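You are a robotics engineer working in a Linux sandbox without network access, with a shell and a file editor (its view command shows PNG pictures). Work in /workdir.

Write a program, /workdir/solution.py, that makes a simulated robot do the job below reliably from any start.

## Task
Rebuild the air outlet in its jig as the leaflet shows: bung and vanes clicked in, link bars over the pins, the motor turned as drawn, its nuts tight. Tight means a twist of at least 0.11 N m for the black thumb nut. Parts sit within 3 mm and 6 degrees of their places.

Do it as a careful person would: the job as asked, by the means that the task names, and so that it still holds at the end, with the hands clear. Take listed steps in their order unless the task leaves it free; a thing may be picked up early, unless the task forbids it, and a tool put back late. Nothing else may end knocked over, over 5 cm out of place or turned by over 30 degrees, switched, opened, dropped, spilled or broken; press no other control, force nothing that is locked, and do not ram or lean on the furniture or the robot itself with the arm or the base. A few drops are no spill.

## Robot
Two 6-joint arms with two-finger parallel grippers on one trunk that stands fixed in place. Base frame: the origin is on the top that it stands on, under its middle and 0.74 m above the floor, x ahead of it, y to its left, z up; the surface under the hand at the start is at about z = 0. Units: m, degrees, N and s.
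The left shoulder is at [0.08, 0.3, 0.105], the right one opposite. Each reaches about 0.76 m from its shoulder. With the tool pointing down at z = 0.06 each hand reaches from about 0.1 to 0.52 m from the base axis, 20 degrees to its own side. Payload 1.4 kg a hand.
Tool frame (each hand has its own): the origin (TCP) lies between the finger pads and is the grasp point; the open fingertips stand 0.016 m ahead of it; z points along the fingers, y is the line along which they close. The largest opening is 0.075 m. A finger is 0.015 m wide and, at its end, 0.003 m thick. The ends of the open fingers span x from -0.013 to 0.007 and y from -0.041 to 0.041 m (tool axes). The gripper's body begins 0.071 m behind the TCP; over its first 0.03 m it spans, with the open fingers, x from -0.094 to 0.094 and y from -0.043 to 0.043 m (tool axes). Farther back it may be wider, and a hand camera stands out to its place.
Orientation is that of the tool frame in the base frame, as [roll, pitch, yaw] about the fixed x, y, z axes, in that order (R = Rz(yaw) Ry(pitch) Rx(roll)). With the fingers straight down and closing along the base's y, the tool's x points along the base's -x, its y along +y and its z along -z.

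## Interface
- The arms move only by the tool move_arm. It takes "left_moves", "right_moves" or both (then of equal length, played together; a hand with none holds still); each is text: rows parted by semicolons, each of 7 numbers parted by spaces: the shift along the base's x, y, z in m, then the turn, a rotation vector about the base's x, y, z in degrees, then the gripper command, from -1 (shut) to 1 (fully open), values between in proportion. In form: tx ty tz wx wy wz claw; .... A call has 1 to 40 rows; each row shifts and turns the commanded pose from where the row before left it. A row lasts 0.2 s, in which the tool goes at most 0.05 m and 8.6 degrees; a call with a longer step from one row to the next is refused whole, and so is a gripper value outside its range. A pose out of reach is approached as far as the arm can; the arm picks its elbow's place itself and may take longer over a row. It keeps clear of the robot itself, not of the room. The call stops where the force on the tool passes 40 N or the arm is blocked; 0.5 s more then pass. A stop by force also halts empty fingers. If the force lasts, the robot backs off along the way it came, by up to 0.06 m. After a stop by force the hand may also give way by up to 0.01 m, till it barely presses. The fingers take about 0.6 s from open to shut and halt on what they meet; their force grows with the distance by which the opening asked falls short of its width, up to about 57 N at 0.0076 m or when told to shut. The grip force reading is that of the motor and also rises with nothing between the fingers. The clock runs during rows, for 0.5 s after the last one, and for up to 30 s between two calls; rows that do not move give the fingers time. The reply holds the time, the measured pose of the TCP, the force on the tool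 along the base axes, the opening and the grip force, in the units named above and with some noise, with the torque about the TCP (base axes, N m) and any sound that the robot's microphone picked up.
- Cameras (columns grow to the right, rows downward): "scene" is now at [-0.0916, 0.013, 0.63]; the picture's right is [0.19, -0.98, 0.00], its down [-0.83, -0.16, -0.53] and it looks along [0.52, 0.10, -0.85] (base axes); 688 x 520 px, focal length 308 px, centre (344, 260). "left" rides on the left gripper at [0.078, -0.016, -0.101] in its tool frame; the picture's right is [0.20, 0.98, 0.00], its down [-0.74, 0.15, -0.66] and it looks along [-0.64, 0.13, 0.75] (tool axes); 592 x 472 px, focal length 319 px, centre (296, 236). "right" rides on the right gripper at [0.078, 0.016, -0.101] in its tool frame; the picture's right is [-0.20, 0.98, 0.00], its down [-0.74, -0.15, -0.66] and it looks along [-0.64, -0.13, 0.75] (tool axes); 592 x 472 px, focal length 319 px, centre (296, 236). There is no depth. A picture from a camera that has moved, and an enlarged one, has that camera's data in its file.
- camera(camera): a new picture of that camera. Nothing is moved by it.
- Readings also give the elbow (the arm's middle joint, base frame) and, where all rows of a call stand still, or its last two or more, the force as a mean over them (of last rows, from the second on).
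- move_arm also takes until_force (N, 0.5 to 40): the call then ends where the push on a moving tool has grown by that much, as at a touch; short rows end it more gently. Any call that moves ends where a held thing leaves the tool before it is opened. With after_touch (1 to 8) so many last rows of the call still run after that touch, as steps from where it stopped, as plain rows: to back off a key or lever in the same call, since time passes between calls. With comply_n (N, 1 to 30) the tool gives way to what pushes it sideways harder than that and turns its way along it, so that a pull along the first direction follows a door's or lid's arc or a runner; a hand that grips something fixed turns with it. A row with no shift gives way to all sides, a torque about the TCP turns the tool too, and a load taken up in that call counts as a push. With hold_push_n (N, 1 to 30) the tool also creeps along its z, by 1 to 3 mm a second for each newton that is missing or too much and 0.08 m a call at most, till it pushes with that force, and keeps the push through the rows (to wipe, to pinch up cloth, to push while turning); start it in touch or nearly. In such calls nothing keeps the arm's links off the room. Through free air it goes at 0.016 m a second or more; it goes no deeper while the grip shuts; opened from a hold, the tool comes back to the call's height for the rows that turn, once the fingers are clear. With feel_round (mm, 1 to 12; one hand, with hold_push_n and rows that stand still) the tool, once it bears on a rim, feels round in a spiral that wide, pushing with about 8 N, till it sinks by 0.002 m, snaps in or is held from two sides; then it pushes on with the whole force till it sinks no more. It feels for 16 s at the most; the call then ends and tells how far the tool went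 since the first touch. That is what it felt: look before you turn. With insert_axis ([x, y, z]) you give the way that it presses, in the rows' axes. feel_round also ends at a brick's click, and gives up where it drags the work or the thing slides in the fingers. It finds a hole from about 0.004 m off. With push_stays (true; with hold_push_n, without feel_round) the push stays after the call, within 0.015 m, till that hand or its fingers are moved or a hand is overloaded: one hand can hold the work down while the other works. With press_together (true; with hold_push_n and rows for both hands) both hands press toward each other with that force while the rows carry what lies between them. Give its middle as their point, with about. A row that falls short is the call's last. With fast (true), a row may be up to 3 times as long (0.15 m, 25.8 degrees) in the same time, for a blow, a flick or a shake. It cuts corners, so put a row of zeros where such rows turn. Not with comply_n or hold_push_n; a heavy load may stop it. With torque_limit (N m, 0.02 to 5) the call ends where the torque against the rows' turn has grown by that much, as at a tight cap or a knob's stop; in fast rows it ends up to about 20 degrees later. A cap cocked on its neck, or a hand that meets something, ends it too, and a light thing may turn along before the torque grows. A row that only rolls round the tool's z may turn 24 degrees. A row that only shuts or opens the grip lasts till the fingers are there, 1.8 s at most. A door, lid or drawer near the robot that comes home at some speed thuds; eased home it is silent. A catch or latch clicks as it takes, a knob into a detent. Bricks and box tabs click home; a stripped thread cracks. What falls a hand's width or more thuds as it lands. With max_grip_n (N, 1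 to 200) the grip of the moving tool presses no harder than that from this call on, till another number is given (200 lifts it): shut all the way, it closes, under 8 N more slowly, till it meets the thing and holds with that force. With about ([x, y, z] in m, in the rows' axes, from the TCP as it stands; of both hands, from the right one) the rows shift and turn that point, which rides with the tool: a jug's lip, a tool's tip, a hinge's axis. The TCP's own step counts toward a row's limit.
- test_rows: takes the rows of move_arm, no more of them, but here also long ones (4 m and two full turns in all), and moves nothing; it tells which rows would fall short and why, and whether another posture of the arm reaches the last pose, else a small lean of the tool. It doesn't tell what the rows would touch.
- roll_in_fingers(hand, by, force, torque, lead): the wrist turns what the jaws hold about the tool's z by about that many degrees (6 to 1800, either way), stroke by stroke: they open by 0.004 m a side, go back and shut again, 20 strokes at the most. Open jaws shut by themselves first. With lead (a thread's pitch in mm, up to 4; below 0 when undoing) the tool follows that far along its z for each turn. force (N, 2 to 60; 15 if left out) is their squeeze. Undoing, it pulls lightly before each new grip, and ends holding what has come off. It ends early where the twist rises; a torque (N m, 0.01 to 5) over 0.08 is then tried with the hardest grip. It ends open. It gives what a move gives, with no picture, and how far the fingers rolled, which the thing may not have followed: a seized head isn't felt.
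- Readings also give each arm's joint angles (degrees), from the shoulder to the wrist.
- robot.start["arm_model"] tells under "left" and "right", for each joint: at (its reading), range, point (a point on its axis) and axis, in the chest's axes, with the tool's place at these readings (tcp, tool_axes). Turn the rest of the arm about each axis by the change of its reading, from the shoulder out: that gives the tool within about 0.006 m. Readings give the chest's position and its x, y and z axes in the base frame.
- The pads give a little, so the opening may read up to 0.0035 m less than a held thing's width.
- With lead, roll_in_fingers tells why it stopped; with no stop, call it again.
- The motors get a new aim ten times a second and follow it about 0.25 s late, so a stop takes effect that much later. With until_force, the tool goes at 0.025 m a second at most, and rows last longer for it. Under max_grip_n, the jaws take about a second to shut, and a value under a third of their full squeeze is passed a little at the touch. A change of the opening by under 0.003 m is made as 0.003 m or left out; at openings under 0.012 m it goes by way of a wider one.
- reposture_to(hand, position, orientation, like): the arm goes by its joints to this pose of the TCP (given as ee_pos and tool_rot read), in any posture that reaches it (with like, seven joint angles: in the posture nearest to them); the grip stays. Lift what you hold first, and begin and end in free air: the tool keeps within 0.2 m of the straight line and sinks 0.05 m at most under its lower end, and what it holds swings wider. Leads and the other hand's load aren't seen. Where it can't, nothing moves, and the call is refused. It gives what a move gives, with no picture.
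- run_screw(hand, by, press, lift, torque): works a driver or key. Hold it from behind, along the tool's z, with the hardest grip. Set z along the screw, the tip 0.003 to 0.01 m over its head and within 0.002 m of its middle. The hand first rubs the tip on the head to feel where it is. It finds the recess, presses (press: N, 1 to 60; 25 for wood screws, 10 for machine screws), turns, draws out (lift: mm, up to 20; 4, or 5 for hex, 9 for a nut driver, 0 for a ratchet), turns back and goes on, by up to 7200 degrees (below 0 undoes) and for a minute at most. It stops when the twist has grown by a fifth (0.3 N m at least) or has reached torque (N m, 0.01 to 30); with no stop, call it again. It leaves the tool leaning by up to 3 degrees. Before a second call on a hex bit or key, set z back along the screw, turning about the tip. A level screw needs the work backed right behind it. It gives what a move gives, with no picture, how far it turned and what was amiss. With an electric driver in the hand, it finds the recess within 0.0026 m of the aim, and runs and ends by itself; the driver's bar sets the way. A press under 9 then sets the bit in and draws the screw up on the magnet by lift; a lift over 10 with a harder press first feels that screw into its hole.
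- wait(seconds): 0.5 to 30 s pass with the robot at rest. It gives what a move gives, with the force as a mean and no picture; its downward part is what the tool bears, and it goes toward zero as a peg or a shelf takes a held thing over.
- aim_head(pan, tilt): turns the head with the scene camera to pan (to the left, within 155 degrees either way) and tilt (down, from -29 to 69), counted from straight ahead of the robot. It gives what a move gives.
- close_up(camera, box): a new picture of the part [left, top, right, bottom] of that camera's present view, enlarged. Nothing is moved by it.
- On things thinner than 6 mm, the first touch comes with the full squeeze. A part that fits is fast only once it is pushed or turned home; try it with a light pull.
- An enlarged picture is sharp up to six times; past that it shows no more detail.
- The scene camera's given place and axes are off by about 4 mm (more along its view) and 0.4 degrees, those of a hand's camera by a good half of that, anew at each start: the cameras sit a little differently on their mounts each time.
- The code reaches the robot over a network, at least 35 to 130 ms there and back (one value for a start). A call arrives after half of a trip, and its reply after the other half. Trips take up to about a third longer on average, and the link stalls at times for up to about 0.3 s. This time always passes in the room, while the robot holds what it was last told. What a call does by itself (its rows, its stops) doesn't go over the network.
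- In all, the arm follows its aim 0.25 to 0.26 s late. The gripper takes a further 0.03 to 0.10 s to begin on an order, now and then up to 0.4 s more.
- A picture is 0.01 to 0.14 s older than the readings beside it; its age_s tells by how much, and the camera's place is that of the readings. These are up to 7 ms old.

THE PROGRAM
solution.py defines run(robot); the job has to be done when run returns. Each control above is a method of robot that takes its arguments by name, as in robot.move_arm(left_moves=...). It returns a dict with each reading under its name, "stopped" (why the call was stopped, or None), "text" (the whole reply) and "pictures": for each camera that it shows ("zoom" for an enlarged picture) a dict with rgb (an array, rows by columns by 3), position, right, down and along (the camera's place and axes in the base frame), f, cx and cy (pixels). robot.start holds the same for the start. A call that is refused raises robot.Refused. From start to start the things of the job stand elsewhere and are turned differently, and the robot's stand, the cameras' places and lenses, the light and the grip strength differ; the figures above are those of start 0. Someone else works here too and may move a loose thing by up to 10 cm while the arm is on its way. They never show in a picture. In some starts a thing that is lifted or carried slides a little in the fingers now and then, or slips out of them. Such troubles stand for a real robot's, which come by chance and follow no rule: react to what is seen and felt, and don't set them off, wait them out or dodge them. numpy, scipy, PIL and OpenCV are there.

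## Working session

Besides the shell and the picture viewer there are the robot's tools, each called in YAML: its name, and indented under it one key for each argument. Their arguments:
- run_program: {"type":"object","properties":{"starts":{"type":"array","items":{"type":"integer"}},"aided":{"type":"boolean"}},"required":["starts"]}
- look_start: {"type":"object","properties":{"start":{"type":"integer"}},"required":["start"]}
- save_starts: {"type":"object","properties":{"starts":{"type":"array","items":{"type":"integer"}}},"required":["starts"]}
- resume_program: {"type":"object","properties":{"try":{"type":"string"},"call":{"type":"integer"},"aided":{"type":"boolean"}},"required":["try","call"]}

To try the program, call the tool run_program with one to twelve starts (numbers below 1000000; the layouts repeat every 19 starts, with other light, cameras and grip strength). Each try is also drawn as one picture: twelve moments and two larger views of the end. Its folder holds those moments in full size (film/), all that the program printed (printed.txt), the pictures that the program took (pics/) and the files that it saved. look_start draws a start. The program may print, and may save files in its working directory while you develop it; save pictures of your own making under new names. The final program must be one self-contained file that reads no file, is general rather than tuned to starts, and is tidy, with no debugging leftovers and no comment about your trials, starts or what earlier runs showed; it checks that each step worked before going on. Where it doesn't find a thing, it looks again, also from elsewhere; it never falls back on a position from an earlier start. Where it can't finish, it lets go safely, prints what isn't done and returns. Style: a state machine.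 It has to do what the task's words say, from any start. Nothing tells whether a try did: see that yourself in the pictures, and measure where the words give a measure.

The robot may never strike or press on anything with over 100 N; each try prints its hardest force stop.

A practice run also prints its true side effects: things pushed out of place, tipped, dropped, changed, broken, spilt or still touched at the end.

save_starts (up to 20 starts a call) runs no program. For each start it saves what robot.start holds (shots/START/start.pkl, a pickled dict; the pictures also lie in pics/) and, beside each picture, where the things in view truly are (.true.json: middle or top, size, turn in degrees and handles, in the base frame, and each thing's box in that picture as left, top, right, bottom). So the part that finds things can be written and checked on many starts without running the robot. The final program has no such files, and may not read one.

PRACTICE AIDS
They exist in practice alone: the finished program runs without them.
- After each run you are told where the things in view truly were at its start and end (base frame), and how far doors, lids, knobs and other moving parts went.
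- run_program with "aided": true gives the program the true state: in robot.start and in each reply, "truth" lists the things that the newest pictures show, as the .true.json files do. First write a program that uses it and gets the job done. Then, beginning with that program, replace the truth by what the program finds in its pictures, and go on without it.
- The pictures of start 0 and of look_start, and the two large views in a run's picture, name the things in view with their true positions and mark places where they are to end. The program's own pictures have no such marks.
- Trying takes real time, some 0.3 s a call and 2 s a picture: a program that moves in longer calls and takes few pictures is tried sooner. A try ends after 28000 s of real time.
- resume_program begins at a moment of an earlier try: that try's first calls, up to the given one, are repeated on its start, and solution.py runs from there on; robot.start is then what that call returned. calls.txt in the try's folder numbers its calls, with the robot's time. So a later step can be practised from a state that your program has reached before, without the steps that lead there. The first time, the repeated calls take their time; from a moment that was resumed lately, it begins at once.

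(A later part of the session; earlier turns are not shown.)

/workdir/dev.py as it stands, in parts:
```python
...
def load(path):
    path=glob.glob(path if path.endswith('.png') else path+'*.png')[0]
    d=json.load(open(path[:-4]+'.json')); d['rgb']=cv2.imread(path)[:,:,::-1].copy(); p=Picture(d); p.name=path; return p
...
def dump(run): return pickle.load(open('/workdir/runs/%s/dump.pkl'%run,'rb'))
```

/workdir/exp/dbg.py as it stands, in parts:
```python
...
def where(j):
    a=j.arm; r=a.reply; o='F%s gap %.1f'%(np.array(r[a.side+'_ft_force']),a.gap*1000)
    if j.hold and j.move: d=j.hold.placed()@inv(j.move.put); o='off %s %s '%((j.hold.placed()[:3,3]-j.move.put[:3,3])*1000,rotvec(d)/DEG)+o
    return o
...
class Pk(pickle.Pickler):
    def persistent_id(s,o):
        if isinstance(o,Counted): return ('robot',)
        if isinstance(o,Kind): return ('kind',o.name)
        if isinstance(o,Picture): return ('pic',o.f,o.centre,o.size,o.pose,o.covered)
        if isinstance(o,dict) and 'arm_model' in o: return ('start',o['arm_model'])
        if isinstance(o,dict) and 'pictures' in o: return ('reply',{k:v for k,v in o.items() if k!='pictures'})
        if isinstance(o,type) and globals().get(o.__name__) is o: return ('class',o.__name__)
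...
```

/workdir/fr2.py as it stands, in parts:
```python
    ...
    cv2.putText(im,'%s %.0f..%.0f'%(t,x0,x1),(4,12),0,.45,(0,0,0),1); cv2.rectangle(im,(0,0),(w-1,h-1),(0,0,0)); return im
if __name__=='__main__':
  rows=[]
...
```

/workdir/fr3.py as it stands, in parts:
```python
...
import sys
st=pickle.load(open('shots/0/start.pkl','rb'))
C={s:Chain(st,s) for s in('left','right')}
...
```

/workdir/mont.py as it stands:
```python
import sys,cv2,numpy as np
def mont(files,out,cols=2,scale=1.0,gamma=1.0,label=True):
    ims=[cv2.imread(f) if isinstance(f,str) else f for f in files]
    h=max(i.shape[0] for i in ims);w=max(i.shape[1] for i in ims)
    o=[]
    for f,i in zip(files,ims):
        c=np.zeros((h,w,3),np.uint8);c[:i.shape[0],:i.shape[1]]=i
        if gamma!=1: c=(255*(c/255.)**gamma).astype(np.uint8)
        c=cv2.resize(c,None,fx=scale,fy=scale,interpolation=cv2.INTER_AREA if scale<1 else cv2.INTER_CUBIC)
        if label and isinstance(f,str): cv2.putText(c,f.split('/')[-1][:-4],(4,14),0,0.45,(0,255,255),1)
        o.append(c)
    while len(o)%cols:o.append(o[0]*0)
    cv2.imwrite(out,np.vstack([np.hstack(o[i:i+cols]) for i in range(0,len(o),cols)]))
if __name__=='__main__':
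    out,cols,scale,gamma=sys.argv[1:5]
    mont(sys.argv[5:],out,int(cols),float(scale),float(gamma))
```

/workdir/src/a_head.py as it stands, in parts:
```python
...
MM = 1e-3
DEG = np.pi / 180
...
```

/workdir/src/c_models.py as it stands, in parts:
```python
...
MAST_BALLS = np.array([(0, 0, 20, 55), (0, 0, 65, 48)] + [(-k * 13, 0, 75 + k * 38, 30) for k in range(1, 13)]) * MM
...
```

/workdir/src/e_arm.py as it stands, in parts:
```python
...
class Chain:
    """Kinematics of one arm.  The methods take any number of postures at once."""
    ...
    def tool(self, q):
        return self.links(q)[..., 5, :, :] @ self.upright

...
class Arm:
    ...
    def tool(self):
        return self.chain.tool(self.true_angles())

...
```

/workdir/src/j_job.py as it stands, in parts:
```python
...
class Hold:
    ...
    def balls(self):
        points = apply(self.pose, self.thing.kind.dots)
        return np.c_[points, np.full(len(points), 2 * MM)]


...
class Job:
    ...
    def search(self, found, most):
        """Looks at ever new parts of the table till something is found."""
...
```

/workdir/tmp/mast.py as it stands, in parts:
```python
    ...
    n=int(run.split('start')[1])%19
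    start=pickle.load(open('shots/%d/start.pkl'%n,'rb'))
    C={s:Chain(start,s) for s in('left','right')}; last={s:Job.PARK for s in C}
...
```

run_program:
  starts: [0,9]

```text
start 0: the program ran to its end; ended at 140 s after 1096 calls; force stops 0; side effects: none; picture: runs/026_start0/film.png
truly, at the start (base frame, m): link bar middle [0.384, 0.477, 0.021], turned -112.0 degrees; link bar middle [0.43, 0.459, 0.021], turned -112.0 degrees; swing motor middle [0.371, -0.34, 0.019], turned -14.0 degrees; air vane middle [0.475, 0.282, 0.042], turned -95.0 degrees; air vane middle [0.471, 0.242, 0.042], turned -95.0 degrees; air vane middle [0.467, 0.202, 0.042], turned -95.0 degrees; air vane middle [0.464, 0.162, 0.042], turned -95.0 degrees; air vane middle [0.434, -0.113, 0.042], turned -96.0 degrees; air vane middle [0.43, -0.153, 0.042], turned -96.0 degrees; air vane middle [0.426, -0.193, 0.042], turned -96.0 degrees; air vane middle [0.422, -0.233, 0.042], turned -96.0 degrees; black thumb nut middle [0.236, -0.189, 0.009], turned -10.0 degrees; black thumb nut middle [0.506, -0.105, 0.009], turned 124.0 degrees; drain bung middle [0.521, -0.312, 0.013], turned 178.0 degrees; motor board middle [0.402, -0.36, 0.01], turned -90.0 degrees; vane board middle [0.473, 0.222, 0.01], turned -95.0 degrees
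truly, at the end (base frame, m): link bar middle [0.384, 0.477, 0.021], turned -112.0 degrees; link bar middle [0.43, 0.459, 0.021], turned -112.0 degrees; swing motor middle [0.371, -0.34, 0.019], turned -14.0 degrees; air vane middle [0.475, 0.282, 0.042], turned -95.0 degrees; air vane middle [0.471, 0.242, 0.042], turned -95.0 degrees; air vane middle [0.467, 0.202, 0.042], turned -95.0 degrees; air vane middle [0.464, 0.162, 0.042], turned -95.0 degrees; air vane middle [0.434, -0.113, 0.042], turned -96.0 degrees; black thumb nut middle [0.236, -0.189, 0.009], turned -10.0 degrees; black thumb nut middle [0.506, -0.105, 0.009], turned 124.0 degrees; drain bung middle [0.521, -0.312, 0.013], turned 178.0 degrees; vane board middle [0.473, 0.222, 0.01], turned -95.0 degrees; link board middle [0.407, 0.468, 0.009], turned -112.0 degrees; outlet frame middle [0.318, 0.055, 0.022], turned -90.0 degrees
1089 True
q-aim [-0.5 -0.7 -1.2  2.   1.4 -1.6] [ 3.6 -4.2  3.4] None | ["right joints allow a turn about the tool's z of: [30.0, -210.0]"]
q-aim [-5.8 -3.6 -8.1 -8.   2.1 -4.7] [42.5 38.1 70.5] None | ["right hand out of reach, approached as far as the arm can: row 18 (row 18: the arm would meet the robot's body; short by 0.007 m and 2.0 degrees)", "right joints allow a turn about the tool's z of: [0.0, -120.0]"]
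q-aim [-5.8 -3.6 -8.1 -8.   2.1 -4.7] [42.4 38.  70.4] None | ["right joints allow a turn about the tool's z of: [0.0, -120.0]"]
q-aim [ -3.    5.9  -3.6 -20.4  -1.5   2.8] [34.7 32.9 51.3] None | ["right joints allow a turn about the tool's z of: [20.0, -200.0]"]
q-aim [ 0.1 -0.  -0.1  0.1  0.1 -0.1] [-0.5 -0.2  0.3] None | []

start 9: the program ran to its end; ended at 84 s after 1120 calls; force stops 0; side effects: none; picture: runs/026_start9/film.png
truly, at the start (base frame, m): link bar middle [0.342, 0.396, 0.021], turned -79.0 degrees; link bar middle [0.392, 0.406, 0.021], turned -79.0 degrees; swing motor middle [0.59, -0.401, 0.011], turned 32.0 degrees; air vane middle [0.43, 0.206, 0.042], turned -78.0 degrees; air vane middle [0.438, 0.167, 0.042], turned -78.0 degrees; air vane middle [0.446, 0.128, 0.042], turned -78.0 degrees; air vane middle [0.454, 0.089, 0.042], turned -78.0 degrees; air vane middle [0.412, -0.045, 0.042], turned -76.0 degrees; air vane middle [0.422, -0.083, 0.042], turned -76.0 degrees; air vane middle [0.432, -0.122, 0.042], turned -76.0 degrees; air vane middle [0.442, -0.161, 0.042], turned -76.0 degrees; black thumb nut middle [0.468, -0.276, 0.009], turned 58.0 degrees; black thumb nut middle [0.249, -0.31, 0.009], turned -93.0 degrees; drain bung middle [0.58, -0.258, 0.013], turned 73.0 degrees; motor board middle [0.343, -0.37, 0.01], turned -90.0 degrees; link board middle [0.367, 0.401, 0.009], turned -79.0 degrees
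truly, at the end (base frame, m): link bar middle [0.342, 0.396, 0.021], turned -79.0 degrees; link bar middle [0.392, 0.406, 0.021], turned -79.0 degrees; swing motor middle [0.59, -0.401, 0.011], turned 32.0 degrees; air vane middle [0.43, 0.206, 0.042], turned -78.0 degrees; air vane middle [0.438, 0.167, 0.042], turned -78.0 degrees; air vane middle [0.446, 0.128, 0.042], turned -78.0 degrees; air vane middle [0.454, 0.089, 0.042], turned -78.0 degrees; air vane middle [0.412, -0.045, 0.042], turned -76.0 degrees; air vane middle [0.422, -0.083, 0.042], turned -76.0 degrees; air vane middle [0.432, -0.122, 0.042], turned -76.0 degrees; air vane middle [0.442, -0.161, 0.042], turned -76.0 degrees; black thumb nut middle [0.468, -0.276, 0.009], turned 58.0 degrees; black thumb nut middle [0.249, -0.31, 0.009], turned -93.0 degrees; link board middle [0.367, 0.401, 0.009], turned -79.0 degrees; vane board middle [0.446, 0.148, 0.01], turned -78.0 degrees; outlet frame middle [0.318, 0.005, 0.022], turned -90.0 degrees
1113 True
q-aim [-0.5 -0.9  1.8 -1.5  0.1  1.5] [ 1.8 -0.  -3.5] None | ["right joints allow a turn about the tool's z of: [200.0, -60.0]"]
q-aim [ -8.3 -12.6   1.8  -2.   -0.6 -15.4] [49.6  3.5 48.2] None | ["right hand out of reach, approached as far as the arm can: row 15 (row 15: the arm would meet the robot's body; short by 0.005 m and 1.0 degrees)", "right joints allow a turn about the tool's z of: [0.0, 0.0]"]
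q-aim [ -8.3 -12.5   1.8  -2.   -0.7 -15.4] [49.5  3.5 48.2] None | ["right joints allow a turn about the tool's z of: [0.0, 0.0]"]
q-aim [-24.   -0.6  -6.6   1.9 -19.5 -23.9] [49.4  8.4 41.8] None | ["right joints allow a turn about the tool's z of: [40.0, -30.0]"]
q-aim [ 0.2 -0.   0.  -0.  -0.1 -0.1] [-0.8  0.3 -0.1] None | []
```

```bash
cd /workdir; cat > fr4.py <<'EOF'
from dev import *
import re,collections
st=pickle.load(open('shots/0/start.pkl','rb')); c=Chain(st,'right')
print([np.round(pickle.load(open('shots/%d/start.pkl'%n,'rb'))['arm_model']['right']['point'][0][:2],3).tolist() for n in range(19)])
O=pickle.load(open('runs/026_start0/tr.pkl','rb'))+pickle.load(open('runs/026_start9/tr.pkl','rb'))
print(collections.Counter(re.sub(r'[-\d.]+','#',t)[:110] for p,t in O).most_common(8))
B=[];F=[]
for p,t in O:
    m=re.search(r'short: row (\d+)',t)
    if not m: F+=list(p[8::4])+[p[-1]]; continue
    k=int(m.group(1))-1; s=re.search(r'short by ([\d.]+) m',t)
    if k<9 or 'body' not in t: continue
    step=np.linalg.norm((c.tool(p[k])-c.tool(p[k-1]))[:3,3])
    B.append((p[k],p[k-1],float(s.group(1)),step)); F+=list(p[8:k-1:4])
def pairs(q):
    m,r=c.balls(q,.0375)
    dm=np.linalg.norm(m[...,3:,None,:]-MAST_BALLS[:,:3],axis=-1)-r[3:,None]-MAST_BALLS[:,3]
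    own=np.linalg.norm(m[...,11:,None,:]-m[...,None,:7,:],axis=-1)-r[11:,None]-r[:7]
    return dm,own
if __name__=='__main__':
    print(len(B),len(F),'short',np.percentile([b[2] for b in B],[5,50,95])*1000,'step',np.percentile([b[3] for b in B],[5,50,95])*1000)
    dm,own=pairs(np.array([b[1] for b in B])); G=collections.defaultdict(list)
    for a,b in zip(dm,own):
        if a.min()<b.min(): i,j=np.unravel_index(a.argmin(),a.shape); G['mast',min(i+3,28),min(j,2)].append(a.min()*1000)
        else: i,j=np.unravel_index(b.argmin(),b.shape); G['own',min(i+11,28),j].append(b.min()*1000)
    for k in sorted(G):
        if len(G[k])>3: print(*k,len(G[k]),np.percentile(G[k],[0,10,50,90,100]).round())
    al=np.minimum(dm.min((1,2)),own.min((1,2)))*1000; print(np.percentile(al,[1,10,50,75,90,95,99,100]))
EOF
python3 fr4.py
```

```text
[[0.06, -0.3], [0.06, -0.3], [0.06, -0.3], [0.06, -0.3], [0.06, -0.3], [0.06, -0.3], [0.06, -0.3], [0.06, -0.3], [0.06, -0.3], [0.06, -0.3], [0.06, -0.3], [0.06, -0.3], [0.06, -0.3], [0.06, -0.3], [0.06, -0.3], [0.06, -0.3], [0.06, -0.3], [0.06, -0.3], [0.06, -0.3]]
[('every row is in reach', 675), ("right hand would fall short: row #, #, # (row #: the arm would meet the robot's body; short by # m and # degre", 126), ("right hand would fall short: row # (row #: the arm would meet the robot's body; short by # m and # degrees; no", 124), ("right hand would fall short: row #, # (row #: the arm would meet the robot's body; short by # m and # degrees;", 123), ("right hand would fall short: row #, #, #, #, # (row #: the arm would meet the robot's body; short by # m and #", 120), ("right hand would fall short: row #, #, #, # (row #: the arm would meet the robot's body; short by # m and # de", 115), ("right hand would fall short: row #, #, #, #, #, #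 (row #: the arm would meet the robot's body; short by # m an", 105), ("right hand would fall short: row #, #, #, #, #, #, #, # (row #: the arm would meet the robot's body; short by ", 100)]
1451 15074 short [ 3.  6. 12.] step [ 3.61  7.03 12.55]
mast 8 2 16 [-10.  -8.  -6.  19.  28.]
mast 9 2 21 [-14. -12.  -8.   4.  15.]
mast 10 2 14 [-7. -5. -2.  1.  3.]
mast 12 1 5 [-8. -8.  7. 12. 15.]
mast 12 2 52 [-19. -13.  -2.   3.  14.]
mast 13 2 8 [-11. -11.  -9.  -3.   9.]
mast 15 1 23 [-19. -14.   1.  15.  66.]
mast 15 2 45 [-11.  -4.   5.  13.  19.]
mast 16 2 4 [-10.  -9.  -7.  -1.   1.]
mast 17 2 16 [-10.  -8.  -1.   3.   4.]
mast 18 1 5 [14. 14. 15. 16. 17.]
mast 18 2 9 [ 4.  5. 11. 15. 16.]
mast 21 1 4 [-5. -4.  3. 10. 11.]
mast 21 2 19 [-19.  -8.   7.  13.  19.]
mast 27 0 5 [-16. -15. -11.  56.  72.]
mast 27 1 24 [-24. -22. -16.  50.  63.]
mast 27 2 88 [-28. -21. -16. -10.   1.]
mast 28 0 8 [ 0.  2. 15. 21. 23.]
mast 28 1 98 [-19.  -0.   9.  17.  82.]
mast 28 2 106 [-13.  -5.  10.  16.  20.]
own 13 1 8 [-17.  -6.  17.  23.  24.]
own 14 1 5 [-17. -16.  -3.  21.  32.]
own 15 1 41 [-16.  -2.   6.   9.  33.]
own 17 1 43 [-16.  -3.   5.  11.  34.]
own 18 1 24 [ 6.  6.  9. 21. 24.]
own 20 1 21 [-5.  2.  6. 22. 44.]
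own 21 1 60 [-9. -1. 11. 32. 42.]
own 23 1 96 [-18.  -3.   9.  34.  57.]
own 27 1 205 [-27. -22. -17.  -0.  44.]
own 27 2 88 [-20. -17.  -9.  10.  38.]
own 27 3 22 [-18. -15.   2.  12.  29.]
own 28 1 252 [-5.  5.  9. 14. 50.]
[-22.87 -17.5    4.54  10.11  16.46  23.93  43.2  104.17]
```

```bash
cd /workdir; cat > fr5.py <<'EOF'
from fr4 import *
Q=np.array([b[1] for b in B]); dm,own=pairs(Q); al=np.minimum(dm.min((1,2)),own.min((1,2)))*1000
for k in np.argsort(-al)[:70:2]:
    q=Q[k]; T=c.tool(q); m,r=c.balls(q,.0375)
    o=np.linalg.norm(m[13:,None]-m[7:11],axis=-1)-r[13:,None]-r[7:11]
    print('%.0f'%al[k],(q/DEG).round(),'tcp',(T[:3,3]*1000).round(),'cam',(m[27]*1000).round(),'low %.0f'%((m[7:,2]-r[7:]).min()*1000),'short %.0f'%(B[k][2]*1000),'fore %.0f'%(o[2:].min()*1000))
EOF
python3 fr5.py
```

```text
[[0.06, -0.3], [0.06, -0.3], [0.06, -0.3], [0.06, -0.3], [0.06, -0.3], [0.06, -0.3], [0.06, -0.3], [0.06, -0.3], [0.06, -0.3], [0.06, -0.3], [0.06, -0.3], [0.06, -0.3], [0.06, -0.3], [0.06, -0.3], [0.06, -0.3], [0.06, -0.3], [0.06, -0.3], [0.06, -0.3], [0.06, -0.3]]
[('every row is in reach', 675), ("right hand would fall short: row #, #, # (row #: the arm would meet the robot's body; short by # m and # degre", 126), ("right hand would fall short: row # (row #: the arm would meet the robot's body; short by # m and # degrees; no", 124), ("right hand would fall short: row #, # (row #: the arm would meet the robot's body; short by # m and # degrees;", 123), ("right hand would fall short: row #, #, #, #, # (row #: the arm would meet the robot's body; short by # m and #", 120), ("right hand would fall short: row #, #, #, # (row #: the arm would meet the robot's body; short by # m and # de", 115), ("right hand would fall short: row #, #, #, #, #, # (row #: the arm would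 meet the robot's body; short by # m an", 105), ("right hand would fall short: row #, #, #, #, #, #, #, # (row #: the arm would meet the robot's body; short by ", 100)]
104 [ 80.  40.  64.  63.  61. -65.] tcp [ 96. 180.  70.] cam [197.  98. 117.] low 54 short 5 fore 42
72 [ 82.  29. 109. -21. 105.  16.] tcp [166. 239.  45.] cam [ 85. 131.  21.] low -8 short 5 fore 45
63 [ 82.  44.  65.  55. 105.  43.] tcp [144. 188.  34.] cam [ 40. 129. 102.] low 17 short 7 fore 45
58 [ 81.  39.  70.  57. 100.  52.] tcp [126. 165.  41.] cam [ 25. 119. 122.] low 22 short 3 fore 46
57 [ 70.  28. 118.  82.  89. -54.] tcp [ 135. -188.   27.] cam [ 206. -171.  144.] low -3 short 4 fore 46
54 [ 89.  50.  59.  77. 127. -80.] tcp [204. 142.  70.] cam [203. 127. 207.] low 54 short 3 fore 40
47 [-111.    2.  130.   72.   69.   30.] tcp [  90. -446.   63.] cam [ 106. -443.  200.] low 46 short 7 fore 44
44 [-104.  -26.  152.   45.   53.   82.] tcp [ 153. -488.   67.] cam [ 160. -472.  204.] low 47 short 10 fore 40
42 [-56.  -1. 138.  63. 115. -43.] tcp [  50. -459.   41.] cam [  36. -433.  176.] low 25 short 6 fore 43
41 [-77.  -8. 133.  69. 100. -56.] tcp [  27. -446.   56.] cam [ -19. -429.  184.] low 37 short 5 fore 46
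38 [-93.  -9. 137.  63.  71.  24.] tcp [ 124. -431.   50.] cam [ 138. -386.  179.] low 30 short 6 fore 44
38 [ 60. -15. 144.  54.  68.  50.] tcp [  49. -129.   40.] cam [   6. -147.  169.] low 19 short 5 fore 44
37 [-130.    2.  139.   64.   56.   32.] tcp [  73. -460.   52.] cam [  67. -447.  189.] low 25 short 4 fore 40
36 [ 43. -10. 136.  67.  69.  35.] tcp [  93. -154.   62.] cam [  58. -162.  195.] low 43 short 9 fore 44
36 [-83.  -6. 142.  56.  68.  35.] tcp [ 163. -413.   26.] cam [ 174. -379.  159.] low 7 short 5 fore 44
35 [-75.  -4. 137.  68. 116. -41.] tcp [  -6. -436.   61.] cam [  -4. -409.  195.] low 44 short 5 fore 43
34 [-90. -37. 157.  38.  65. 112.] tcp [ 165. -500.   60.] cam [ 186. -494.  196.] low 41 short 10 fore 43
34 [ 47. -10. 139.  61.  69.  38.] tcp [  84. -150.   47.] cam [  45. -160.  179.] low 28 short 14 fore 44
33 [ 89.  22. 114. -18. 114.  18.] tcp [127. 213.  68.] cam [ 42. 107.  41.] low 12 short 12 fore 43
33 [-122.  -14.  138.   64.   64.   31.] tcp [  76. -454.   68.] cam [ 102. -418.  199.] low 47 short 4 fore 43
32 [-135.  -14.  138.   66.   64.   28.] tcp [  40. -449.   69.] cam [  74. -416.  199.] low 48 short 6 fore 43
32 [-19.  11. 138.  66. 113. -38.] tcp [ 123. -416.   27.] cam [ 127. -411.  164.] low 3 short 6 fore 44
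32 [ 96. -23. 154.  47. 140. -56.] tcp [ 197. -163.   80.] cam [ 160. -232.  193.] low 40 short 4 fore 34
30 [-42.  -6. 141.  59. 110. -39.] tcp [  96. -443.   30.] cam [  61. -414.  160.] low 12 short 5 fore 44
30 [-90. -25. 135.  68.  92. -46.] tcp [  24. -438.   77.] cam [ -23. -364.  184.] low 60 short 3 fore 46
29 [-82.  -4. 143.  58.  60.  38.] tcp [ 180. -397.   35.] cam [ 180. -380.  172.] low 16 short 3 fore 42
28 [ 80. -47. 160.  11.  97.  11.] tcp [115. -55.  76.] cam [  48. -175.   67.] low 38 short 5 fore 46
28 [ 28.   1. 145.  62.  47.  43.] tcp [  84. -133.   61.] cam [ 109. -147.  196.] low 22 short 11 fore 37
27 [ 75. -34. 145.  57.  71. -79.] tcp [  89. -134.   54.] cam [ 184. -208.  121.] low 34 short 5 fore 44
27 [ 67. -30. 140.  63.  85.  62.] tcp [  69. -144.   69.] cam [ -13. -153.  179.] low 50 short 9 fore 46
27 [-66. -25. 141.  59. 100.  47.] tcp [ 120. -431.   45.] cam [ 181. -345.  134.] low 27 short 3 fore 46
27 [-59. -11. 139.  70. 116. -50.] tcp [  26. -446.   72.] cam [  12. -424.  208.] low 56 short 3 fore 43
26 [-77.  10. 130.  64. 107. -26.] tcp [  27. -451.   23.] cam [  30. -419.  157.] low 6 short 4 fore 45
25 [  1.  30. 138.  69. 123. -28.] tcp [ 136. -407.   30.] cam [ 177. -368.  156.] low -28 short 5 fore 41
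25 [ 54. -30. 146.  56.  88.  72.] tcp [ 112. -146.   42.] cam [  32. -120.  150.] low 23 short 6 fore 46
```

```bash
cd /workdir; cat > fr6.py <<'EOF'
from fr4 import *
from scipy.optimize import minimize
QB=np.array([b[1] for b in B]); QF=np.array(F)[::2]
def keep(Q): return Q[c.balls(Q,.0375)[0][:,:,1].max(1)<.1]
QB,QF=keep(QB),keep(QF)
def prep(Q):
    m,r=c.balls(Q,.0375); k=np.r_[7:28,28:len(r):3]
    return m[:,k],r[k],m[:,:7],r[:7],k
PB,PF=prep(QB),prep(QF); k=PB[4]
grp=np.where(k<11,0,np.where(k<15,1,np.where(k<24,2,np.where(k<27,3,np.where(k==27,4,5)))))
def seg(m,a,b):
    d=b-a; t=np.clip((m-a)@d/(d@d),0,1); return np.linalg.norm(m-a-t[...,None]*d,axis=-1)
def clear(x,P):
    m,r,t,tr,_=P; r=r+np.r_[x[:5],0][grp]*MM
    mast=np.linalg.norm(m[:,:,None]-MAST_BALLS[:,:3],axis=-1)-MAST_BALLS[:,3]-np.r_[x[5],x[6],[x[7]]*12]*MM
    own=np.linalg.norm(m[:,4:,None]-t[:,None],axis=-1)-tr-np.r_[x[8],x[9],[x[10]]*5]*MM
    cap=seg(m[:,4:],np.array([60,-300-x[11],x[12]])*MM,np.array([60,-300+x[11],x[12]])*MM)-x[13]*MM
    return np.minimum((mast.min(2)-r).min(1),(np.minimum(own.min(2),cap)-r[4:]).min(1))*1000
def loss(x):
    b,f=clear(x,PB),clear(x,PF)
    return np.mean(np.where(b>0,np.sqrt(b**2+4)*2,np.sqrt(b**2+4)*.5))+3*np.mean(np.maximum(0,-f))
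x=np.array([-10,-10,0,0,-20,10,10,10,0,10,10,70,30,60.])
r=minimize(loss,x,method='Powell',options=dict(maxfev=900,xtol=.1,ftol=.003)); x=r.x
print('fore wrist body back cam',x[:5].round(),'mast',x[5:8].round(),'own',x[8:11].round(),'cap',x[11:].round(),r.fun)
print(np.percentile(clear(x,PB),[1,10,50,75,90,95,99,100]),np.percentile(clear(x,PF),[.1,1,5]))
EOF
time python3 fr6.py | tail -2
```

```text
fore wrist body back cam [ -9. -15.  -1. -27. -27.] mast [24. 11. 15.] own [ 0. 12. 19.] cap [83. 29. 59.] 5.731650885522188
[-28.68 -14.55  -3.88  -0.45   2.38   3.94   6.23   9.77] [-21.45 -11.57  -0.57]
real	1m50.565s
user	1m39.083s
sys	0m11.613s
```

```bash
cd /workdir; cat > fr7.py <<'EOF'
from dev import *
st=pickle.load(open('shots/0/start.pkl','rb')); c=Chain(st,'right')
for d in dump('023_start32'):
    if d['what']=='follow' and 394<=d['call']<=401:
        for q in (d['aim'],d['q'],d['true']):
            m,r=c.balls(q,.036); dm=np.linalg.norm(m[3:,None]-MAST_BALLS[:,:3],axis=2)-r[3:,None]-MAST_BALLS[:,3]; i,j=np.unravel_index(dm.argmin(),dm.shape)
            print(d['call'],(q/DEG).round(),'%.0f'%(dm.min()*1000),i+3,j,(m[i+3]*1000).round(),'tcp',(c.tool(q)[:3,3]*1000).round(),'low',((m[7:,2]-r[7:]).min()*1000).round(),(m[7:,2]-r[7:]).argmin()+7)
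EOF
python3 fr7.py; ls runs/023_start32/film; grep -c . runs/023_start32/calls.txt; sed -n 400,404p runs/023_start32/calls.txt; python3 mont.py tmp/m.png 2 1 1 runs/023_start32/n10[34].jpg runs/023_start32/film/0[89]*
```

```text
394 [ 67.   0. 118.  51.  92.  37.] 57 27 2 [ 57. -81. 158.] tcp [148. -36.  65.] low 47.0 29
394 [ 67.   1. 118.  51.  92.  38.] 53 27 2 [ 56. -79. 152.] tcp [147. -36.  58.] low 40.0 29
394 [ 67.   0. 119.  60.  89.  36.] 70 80 1 [111. -46. 116.] tcp [122. -75.  62.] low 45.0 33
395 [100. -26. 140.  37. 131.  64.] 33 27 1 [-29. -98. 106.] tcp [ 97. -43.  93.] low 75.0 29
395 [ 98. -26. 138.  38. 130.  62.] 35 27 1 [-26. -99. 110.] tcp [ 99. -43.  95.] low 77.0 29
395 [ 98. -27. 140.  47. 126.  61.] 44 12 5 [ 30. -79. 248.] tcp [ 99. -85.  76.] low 60.0 29
398 [ 94. -22. 147.  26. 127.  58.] 24 21 1 [ 61. -56. 112.] tcp [115. -50.  45.] low 27.0 29
398 [ 94. -23. 146.  27. 128.  58.] 26 27 1 [  -9. -102.   71.] tcp [117. -49.  55.] low 38.0 29
398 [ 93. -24. 147.  37. 125.  57.] 42 21 1 [ 60. -86. 105.] tcp [112. -90.  38.] low 22.0 28
400 [ 92. -19. 149.  21. 126.  56.] 18 27 0 [ -5. -96.  53.] tcp [121. -43.  35.] low 18.0 29
400 [ 92. -21. 147.  23. 127.  56.] 20 27 1 [ -3. -97.  62.] tcp [124. -44.  46.] low 28.0 29
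400 [ 91. -22. 148.  33. 124.  55.] 38 21 1 [ 66. -81.  96.] tcp [118. -85.  28.] low 12.0 28
00_0s.png
01_29s.png
02_67s.png
03_121s.png
04_175s.png
05_248s.png
06_347s.png
07_484s.png
08_639s.png
09_799s.png
10_942s.png
11_1083s.png
544
400 706.4 s move_arm
401 708.7 s move_arm
402 711.2 s move_arm
403 713.7 s move_arm
404 716.2 s move_arm
```

View /workdir/tmp/m.png

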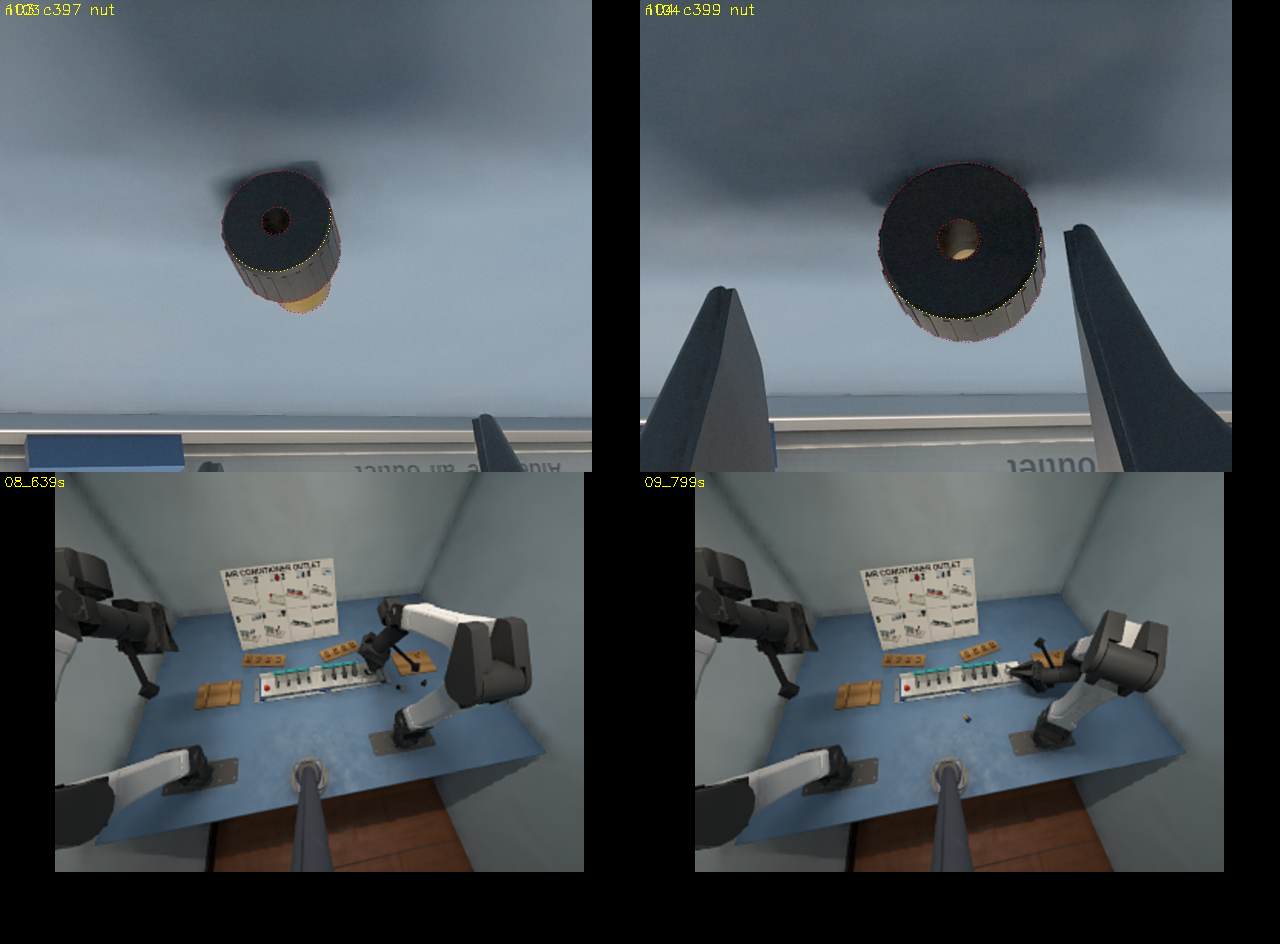

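```bash
cd /workdir; k=$(grep -n "motor insert" runs/023_start26/log.txt | head -1 | cut -d: -f1); sed -n "$k,$((k+62))p" runs/023_start26/log.txt | cut -c1-140 | grep -v "^ *[0-9]* *fit" | awk 'NR<13 || NR>28'; echo ==30;  k=$(grep -n "motor insert" runs/023_start30/log.txt | head -1 | cut -d: -f1); sed -n "$k,$((k+26))p" runs/023_start30/log.txt | cut -c1-140
```

```text
 386 motor insert t689 real742 right off [-194.9 -274.    10. ] [ 0.2 -0.  88.9] F[-0.4 -0.3 -3.1] gap 33.3
 389    frame True 0.90 n174 tcp moved [ 1.1 -1.2  0. ] [-0.  -0.2 -0.4] 
 389    held 0.52/0.82 0.52/0.82 0.50/0.82 shift [ 0.4 -0.9  0.6] [ 0.   0.6 -6.2] n081
 390       steer [ 1.2 -0.2  0.5] off [ 1.2 -0.1 18.7] [ 0.1 -0.   0. ] F[-0.3 -0.3  0.9] gap 33.3
 391    frame True 0.96 n206 tcp moved [-1.2  0.  -0.2] [ 0.1  0.2 -0.1] 
 391    held 0.52/0.78 0.52/0.78 shift [-0.   0.1 -0. ] [ 0.3 -0.1 -0.2] n082
 391    ERROR put in: true seat at [1.3 1.9 0. ]
 392       steer [-0.9 -0.4 -2.2] off [-1.1 -0.5 25. ] [-0.1  0.4 -0.2] F[ 0.5  0.4 -3. ] gap 33.3
 393       steer [-0.9 -0.4 -0.8] off [-1.  -0.4 17.4] [-0.   0.2 -0.2] F[-0.1 -0.7  1.1] gap 33.3
 394       steer [-0.9 -0.2 10.2] off [-0.9 -0.2 12.2] [ 0.   0.1 -0.1] F[ 1.8 -1.9 12.8] gap 33.3
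 395       press 4 off [-0.9 -0.2 12.2] [ 0.   0.1 -0.1] F[ 0.6  0.7 10.2] gap 33.3
 395 motor feel_round off [-0.9 -0.2 12.2] [ 0.   0.1 -0.1] F[ 0.6  0.7 10.2] gap 33.3
 404    held 0.44/0.78 0.43/0.78 0.39/0.82 shift [0. 0. 0.] [0. 0. 0.] n083
 405       steer [ 0.2 -0.3 -0.2] off [ 0.1 -0.3 18. ] [-0.1  0.2 -0. ] F[2.5 0.9 0.3] gap 33.3
 406    frame True 0.91 n190 tcp moved [-0.2 -0.3 -0.7] [ 0.2 -0.1 -0.1] 
 406    held 0.42/0.78 0.43/0.78 shift [0. 0. 0.] [0. 0. 0.] n084
 407       steer [-2.  -1.   3.5] off [-1.9 -0.9  5.5] [ 0.2 -0.1 -0.1] F[-2.7 -1.5  6.4] gap 33.3
 408       press 4 off [-2.  -0.9  5.5] [ 0.2 -0.1 -0.1] F[1.  0.1 9. ] gap 33.3
 408 motor press t748 real815 right off [-2.  -0.9  5.5] [ 0.2 -0.1 -0.1] F[1.  0.1 9. ] gap 33.3
 409       press 5 off [-2.  -0.9  5.5] [ 0.2 -0.1 -0.1] F[ 1.   1.1 12.2] gap 33.3
 410       press 9 off [-2.2 -1.   5.1] [ 0.2 -0.1 -0.1] F[ 2.2  0.3 15.3] gap 33.3
 411       press 0 off [-2.3 -1.1  5.2] [ 0.2 -0.  -0.1] F[-0.8 -0.3  1.8] gap 33.3
 412       press 0 off [-2.2 -1.   5.3] [ 0.2 -0.1 -0.1] F[1.  0.6 0.4] gap 33.3
 413       steer [-0.  -0.   1.6] off [-2.2 -1.1 26.2] [ 0.2 -0.2 -0.1] F[-0.4  0.4 -2.6] gap 33.3
 413   SETBACK Setback('it stands 5 mm over its seat')
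 413 motor recover t756 real824 right off [-2.2 -1.1 26.2] [ 0.2 -0.2 -0.1] F[-0.4  0.4 -2.6] gap 33.3
 413 motor choose t756 real824 right off [-2.2 -1.1 26.2] [ 0.2 -0.2 -0.1] F[-0.4  0.4 -2.6] gap 33.3
 413 motor plan t756 real824 right off [-2.2 -1.1 26.2] [ 0.2 -0.2 -0.1] F[-0.4  0.4 -2.6] gap 33.3
 413   move right final cost 1.0 to [ 320.2 -165.    10. ] lean 16>16
 413 motor insert t756 real825 right off [-2.2 -1.1 26.2] [ 0.2 -0.2 -0.1] F[-0.4  0.4 -2.6] gap 33.3
 415    frame True 0.83 n188 tcp moved [ 0.4 -0.2  4.9] [ 0.1 -0.4 -0.2] n085
 415    held 0.55/0.82 0.43/0.82 0.47/0.82 shift [-1.3 -1.8  0.1] [0.7 0.5 1.3] n086
 416       steer [-0.3 -0.2 -0.2] off [-0.2 -0.3 18. ] [-0.2 -0.2  0. ] F[-0.5 -0.9  0.2] gap 33.3
 417    frame True 0.96 n189 tcp moved [-0.6 -1.1  0.6] [-0.3  0.1 -0. ] 
 417    held 0.50/0.78 0.51/0.78 shift [0. 0. 0.] [0. 0. 0.] n087
 418       steer [0.4 0.1 0.1] off [ 0.5 -0.  27.3] [-0.2 -0.2  0.1] F[ 0.5  0.4 -2.3] gap 33.3
 419       steer [-0.3  1.6 -0.2] off [-0.4  1.8 18. ] [0.3 0.2 0. ] F[-0.3  0.8  1.5] gap 33.3
 420       steer [-1.   0.7 -0.6] off [-1.1  0.7 26.6] [0.2 0.3 0. ] F[-0.2 -0.3 -2.9] gap 33.3
 421    !! None stopped in row 5 (right hand): the held thing left the tool; the commanded pose is now the measured one
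 421   SETBACK Stopped('stopped in row 5 (right hand): the held thing left the tool; the commanded pose is now the measured one')
 421 motor recover t768 real837 right off [-0.1  0.1 18.1] [-0.1  0.1  0. ] F[-0.2  0.4  1.8] gap 0.0
 423       steer [-1.6  0.6 -0.6] F[-0.1  0.3 -2.6] gap 19.9
 423 motor choose t771 real839 right F[-0.1  0.3 -2.6] gap 19.9
 423 motor plan t771 real839 right F[-0.1  0.3 -2.6] gap 19.9
 423 motor find t771 real839 right F[-0.1  0.3 -2.6] gap 19.9
 424    frame True 0.93 n182 tcp moved [ 0.1  1.3 -0.1] [ 0.1 -0.   0.1] 
 424   survey right [ 372.8 -260.3  161.2] walls [ 800. -600.  660.] lost ['motor']
==30
 694 motor insert t1519 real1392 right off [  31.4 -112.6   12. ] [-15.5   9.5  49.2] F[ 0.8  0.4 -2.8] gap 33.5
 696    frame True 0.80 n149 tcp moved [-0.2  1.3 -0.7] [0.2 0.1 0. ] n288
 696    held 0.49/0.77 0.49/0.77 0.48/0.77 shift [0. 0. 0.] [0. 0. 0.] n289
 697       steer [-0.5  0.8 -0. ] off [-0.7  1.  18.2] [0.3 0.2 0.1] F[0.1 0.7 1.9] gap 33.5
 698    frame True 0.82 n134 tcp moved [ 0.2 -0.7 -0.3] [-0.2 -0.1 -0.1] n290
 698    held 0.49/0.73 0.49/0.73 shift [0. 0. 0.] [0. 0. 0.] n291
 698    ERROR put in: true seat at [1.5 1.7 0. ]
 699       steer [-4.2 -2.2 -2.6] off [-4.6 -2.4 24.5] [-0.2  0.9 -0. ] F[ 0.2  1.1 -3.2] gap 33.5
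 700       steer [-1.4  0.2  0.6] off [-1.4  0.2 18.8] [ 0.1  0.1 -0.1] F[-0.1 -0.2  1.5] gap 33.5
 701       steer [ 0.3 -0.4  0.3] off [ 0.4 -0.4 27.6] [ 0.  -0.2  0.1] F[-0.1  0.7 -3.1] gap 33.5
 702       steer [ 0.4  0.4 -0.7] off [ 0.6  0.5 17.5] [ 0.2 -0.2 -0.1] F[ 0.4 -0.5  1.6] gap 33.5
 703       steer [ 0.5 -0.1  6.1] off [ 0.6 -0.1  8.1] [ 0.  -0.2  0.4] F[-0.5 -0.8  9.8] gap 33.5
 704       press 4 off [ 0.4 -0.1  7.8] [ 0.  -0.2  0.4] F[-0.1 -1.3  6.4] gap 33.5
 704 motor feel_round off [ 0.4 -0.1  7.8] [ 0.  -0.2  0.4] F[-0.1 -1.3  6.4] gap 33.5
 705        time_s: 1553.3 left_ee_pos: [0.3, 0.3077, 0.276] left_tool_rot: [172.4, 42.6, 171.8] left_ft_force: [1.1, 0.3, 1.9] left_mean fo
 705        off [-1.7 -0.2  5.5] [-1.5  0.4  1.7] F[ 3.2 -2.1  6.4] gap 33.1
 706        off [-1.2 -0.8  5.6] [-1.6  0.3  1.7] F[ 0.1 -2.   3.9] gap 33.1
 706 motor press t1554 real1428 right off [-1.2 -0.8  5.6] [-1.6  0.3  1.7] F[ 0.1 -2.   3.9] gap 33.1
 707       press 5 off [-1.3 -1.2  5.2] [-1.8  0.4  1.7] F[ 0.3 -0.8 13.5] gap 33.1
 708       press 9 off [-1.4 -1.3  4.9] [-1.8  0.4  1.7] F[-0.4 -1.1 19.5] gap 33.1
 709       press 0 off [-1.2 -1.2  5.4] [-1.8  0.3  1.7] F[-0.3 -0.8  4.1] gap 33.1
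 710       press 0 off [-1.2 -1.2  5.4] [-1.8  0.3  1.7] F[-0.3 -0.1  0.9] gap 33.1
 711       steer [-2.1 -0.6 -2.3] off [-3.6 -1.9 22.3] [-1.9  0.8  1.7] F[ 0.1 -0.5 -3.7] gap 33.1
 711   SETBACK Setback('it stands 5 mm over its seat')
 711 motor recover t1562 real1438 right off [-3.6 -1.9 22.3] [-1.9  0.8  1.7] F[ 0.1 -0.5 -3.7] gap 33.1
 711 motor choose t1562 real1438 right off [-3.6 -1.9 22.3] [-1.9  0.8  1.7] F[ 0.1 -0.5 -3.7] gap 33.1
 711 motor plan t1562 real1438 right off [-3.6 -1.9 22.3] [-1.9  0.8  1.7] F[ 0.1 -0.5 -3.7] gap 33.1
```

```bash
cd /workdir; python3 mont.py tmp/m.png 3 0.85 1 runs/023_start26/n08{2,4,6,7}.jpg runs/023_start30/n29{1,3}.jpg; for n in 20 21 23 24 25 26 27 28 29 30 31 32; do k=$(grep -n "motor insert" runs/023_start$n/log.txt | head -1 | cut -d: -f1); echo -n "$n: "; sed -n "$k,$((k+24))p" runs/023_start$n/log.txt | grep -E "held|press 4|ERROR" | head -4| cut -c9-62 | tr '\n' '|'; echo; done
```

```text
20: held 0.51/0.80 0.49/0.80 0.50/0.80 shift [ 0.1 -0.1 -0|held 0.50/0.76 0.50/0.76 shift [0. 0. 0.] [0. 0. 0.] n|   press 4 off [-0.4 -0.  -0.5] [-0.   0.3 -0.1] F[-1.|
21: held 0.55/0.82 0.55/0.82 0.55/0.82 shift [ 0.1 -0.2  0|held 0.50/0.78 0.51/0.78 shift [0. 0. 0.] [0. 0. 0.] n|   press 4 off [ 0.5 -0.3  0.5] [-0.3  0.2  0.1] F[-1.|
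23: held 0.59/0.75 0.59/0.75 0.58/0.75 shift [-0.2 -0.8  0|held 0.56/0.64 0.56/0.64 shift [-0.  0. -0.] [-0.  0. |   press 4 off [-0.7  0.6  0.7] [0.3 0.4 0. ] F[-0.8  |
24: held 0.52/0.77 0.51/0.77 0.52/0.77 shift [-0.4  0.7  0|held 0.52/0.78 0.52/0.78 shift [-0.  0.  0.] [ 0.   0.|ERROR put in: true seat at [-0.   2.3  0. ]|   press 4 off [-0.4 -0.5 13. ] [-0.2  0.1  0.1] F[-1.|
25: held 0.54/0.75 0.53/0.75 0.53/0.75 shift [ 0.   0.3 -0|held 0.52/0.75 0.52/0.75 shift [-0. -0.  0.] [ 0.1  0.|   press 4 off [-0.8 -0.5 -0.3] [-0.2  0.2  0.1] F[-0.|
26: held 0.52/0.82 0.52/0.82 0.50/0.82 shift [ 0.4 -0.9  0|held 0.52/0.78 0.52/0.78 shift [-0.   0.1 -0. ] [ 0.3 |ERROR put in: true seat at [1.3 1.9 0. ]|   press 4 off [-0.9 -0.2 12.2] [ 0.   0.1 -0.1] F[ 0.|
27: held 0.52/0.78 0.51/0.85 0.51/0.85 shift [ 0.4 -0.9  0|held 0.55/0.77 0.55/0.77 shift [ 0.1 -0.1 -0.1] [-0.1 |   press 4 off [-0.7 -0.2  0.4] [-0.1 -0.   0. ] F[-0.|
28: held 0.56/0.83 0.56/0.83 0.56/0.83 shift [-0.2  0.2  0|held 0.57/0.78 0.57/0.78 shift [ 0.  -0.1 -0.1] [-0.  |ERROR put in: true seat at [-2.  -1.1  0. ]|   press 4 off [-2.1 -0.1  0.4] [-0.1  0.4  0.1] F[-0.|
29: held 0.49/0.80 0.50/0.80 0.50/0.80 shift [0. 0. 0.] [0|held 0.46/0.76 0.46/0.76 shift [0. 0. 0.] [0. 0. 0.] n|   press 4 off [-0.3  0.1  0.2] [-0.2  0.3 -0.3] F[-2.|
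30: held 0.49/0.77 0.49/0.77 0.48/0.77 shift [0. 0. 0.] [0|held 0.49/0.73 0.49/0.73 shift [0. 0. 0.] [0. 0. 0.] n|ERROR put in: true seat at [1.5 1.7 0. ]|   press 4 off [ 0.4 -0.1  7.8] [ 0.  -0.2  0.4] F[-0.|
31: held 0.57/0.76 0.56/0.76 0.57/0.76 shift [-0.  -0.   0|held 0.52/0.77 0.52/0.77 shift [-0.  -0.2 -0.1] [-0.8 |   press 4 off [-0.9  0.2 -0.1] [0.  0.2 0.2] F[-2.   |
32: held 0.56/0.82 0.56/0.82 0.55/0.82 shift [-1.1 -1.  -1|held 0.50/0.82 0.50/0.82 shift [ 0.   0.1 -0. ] [0.1 0|   press 4 off [-1.1  0.1 -0.1] [ 0.2  0.3 -0.3] F[-2.|
```

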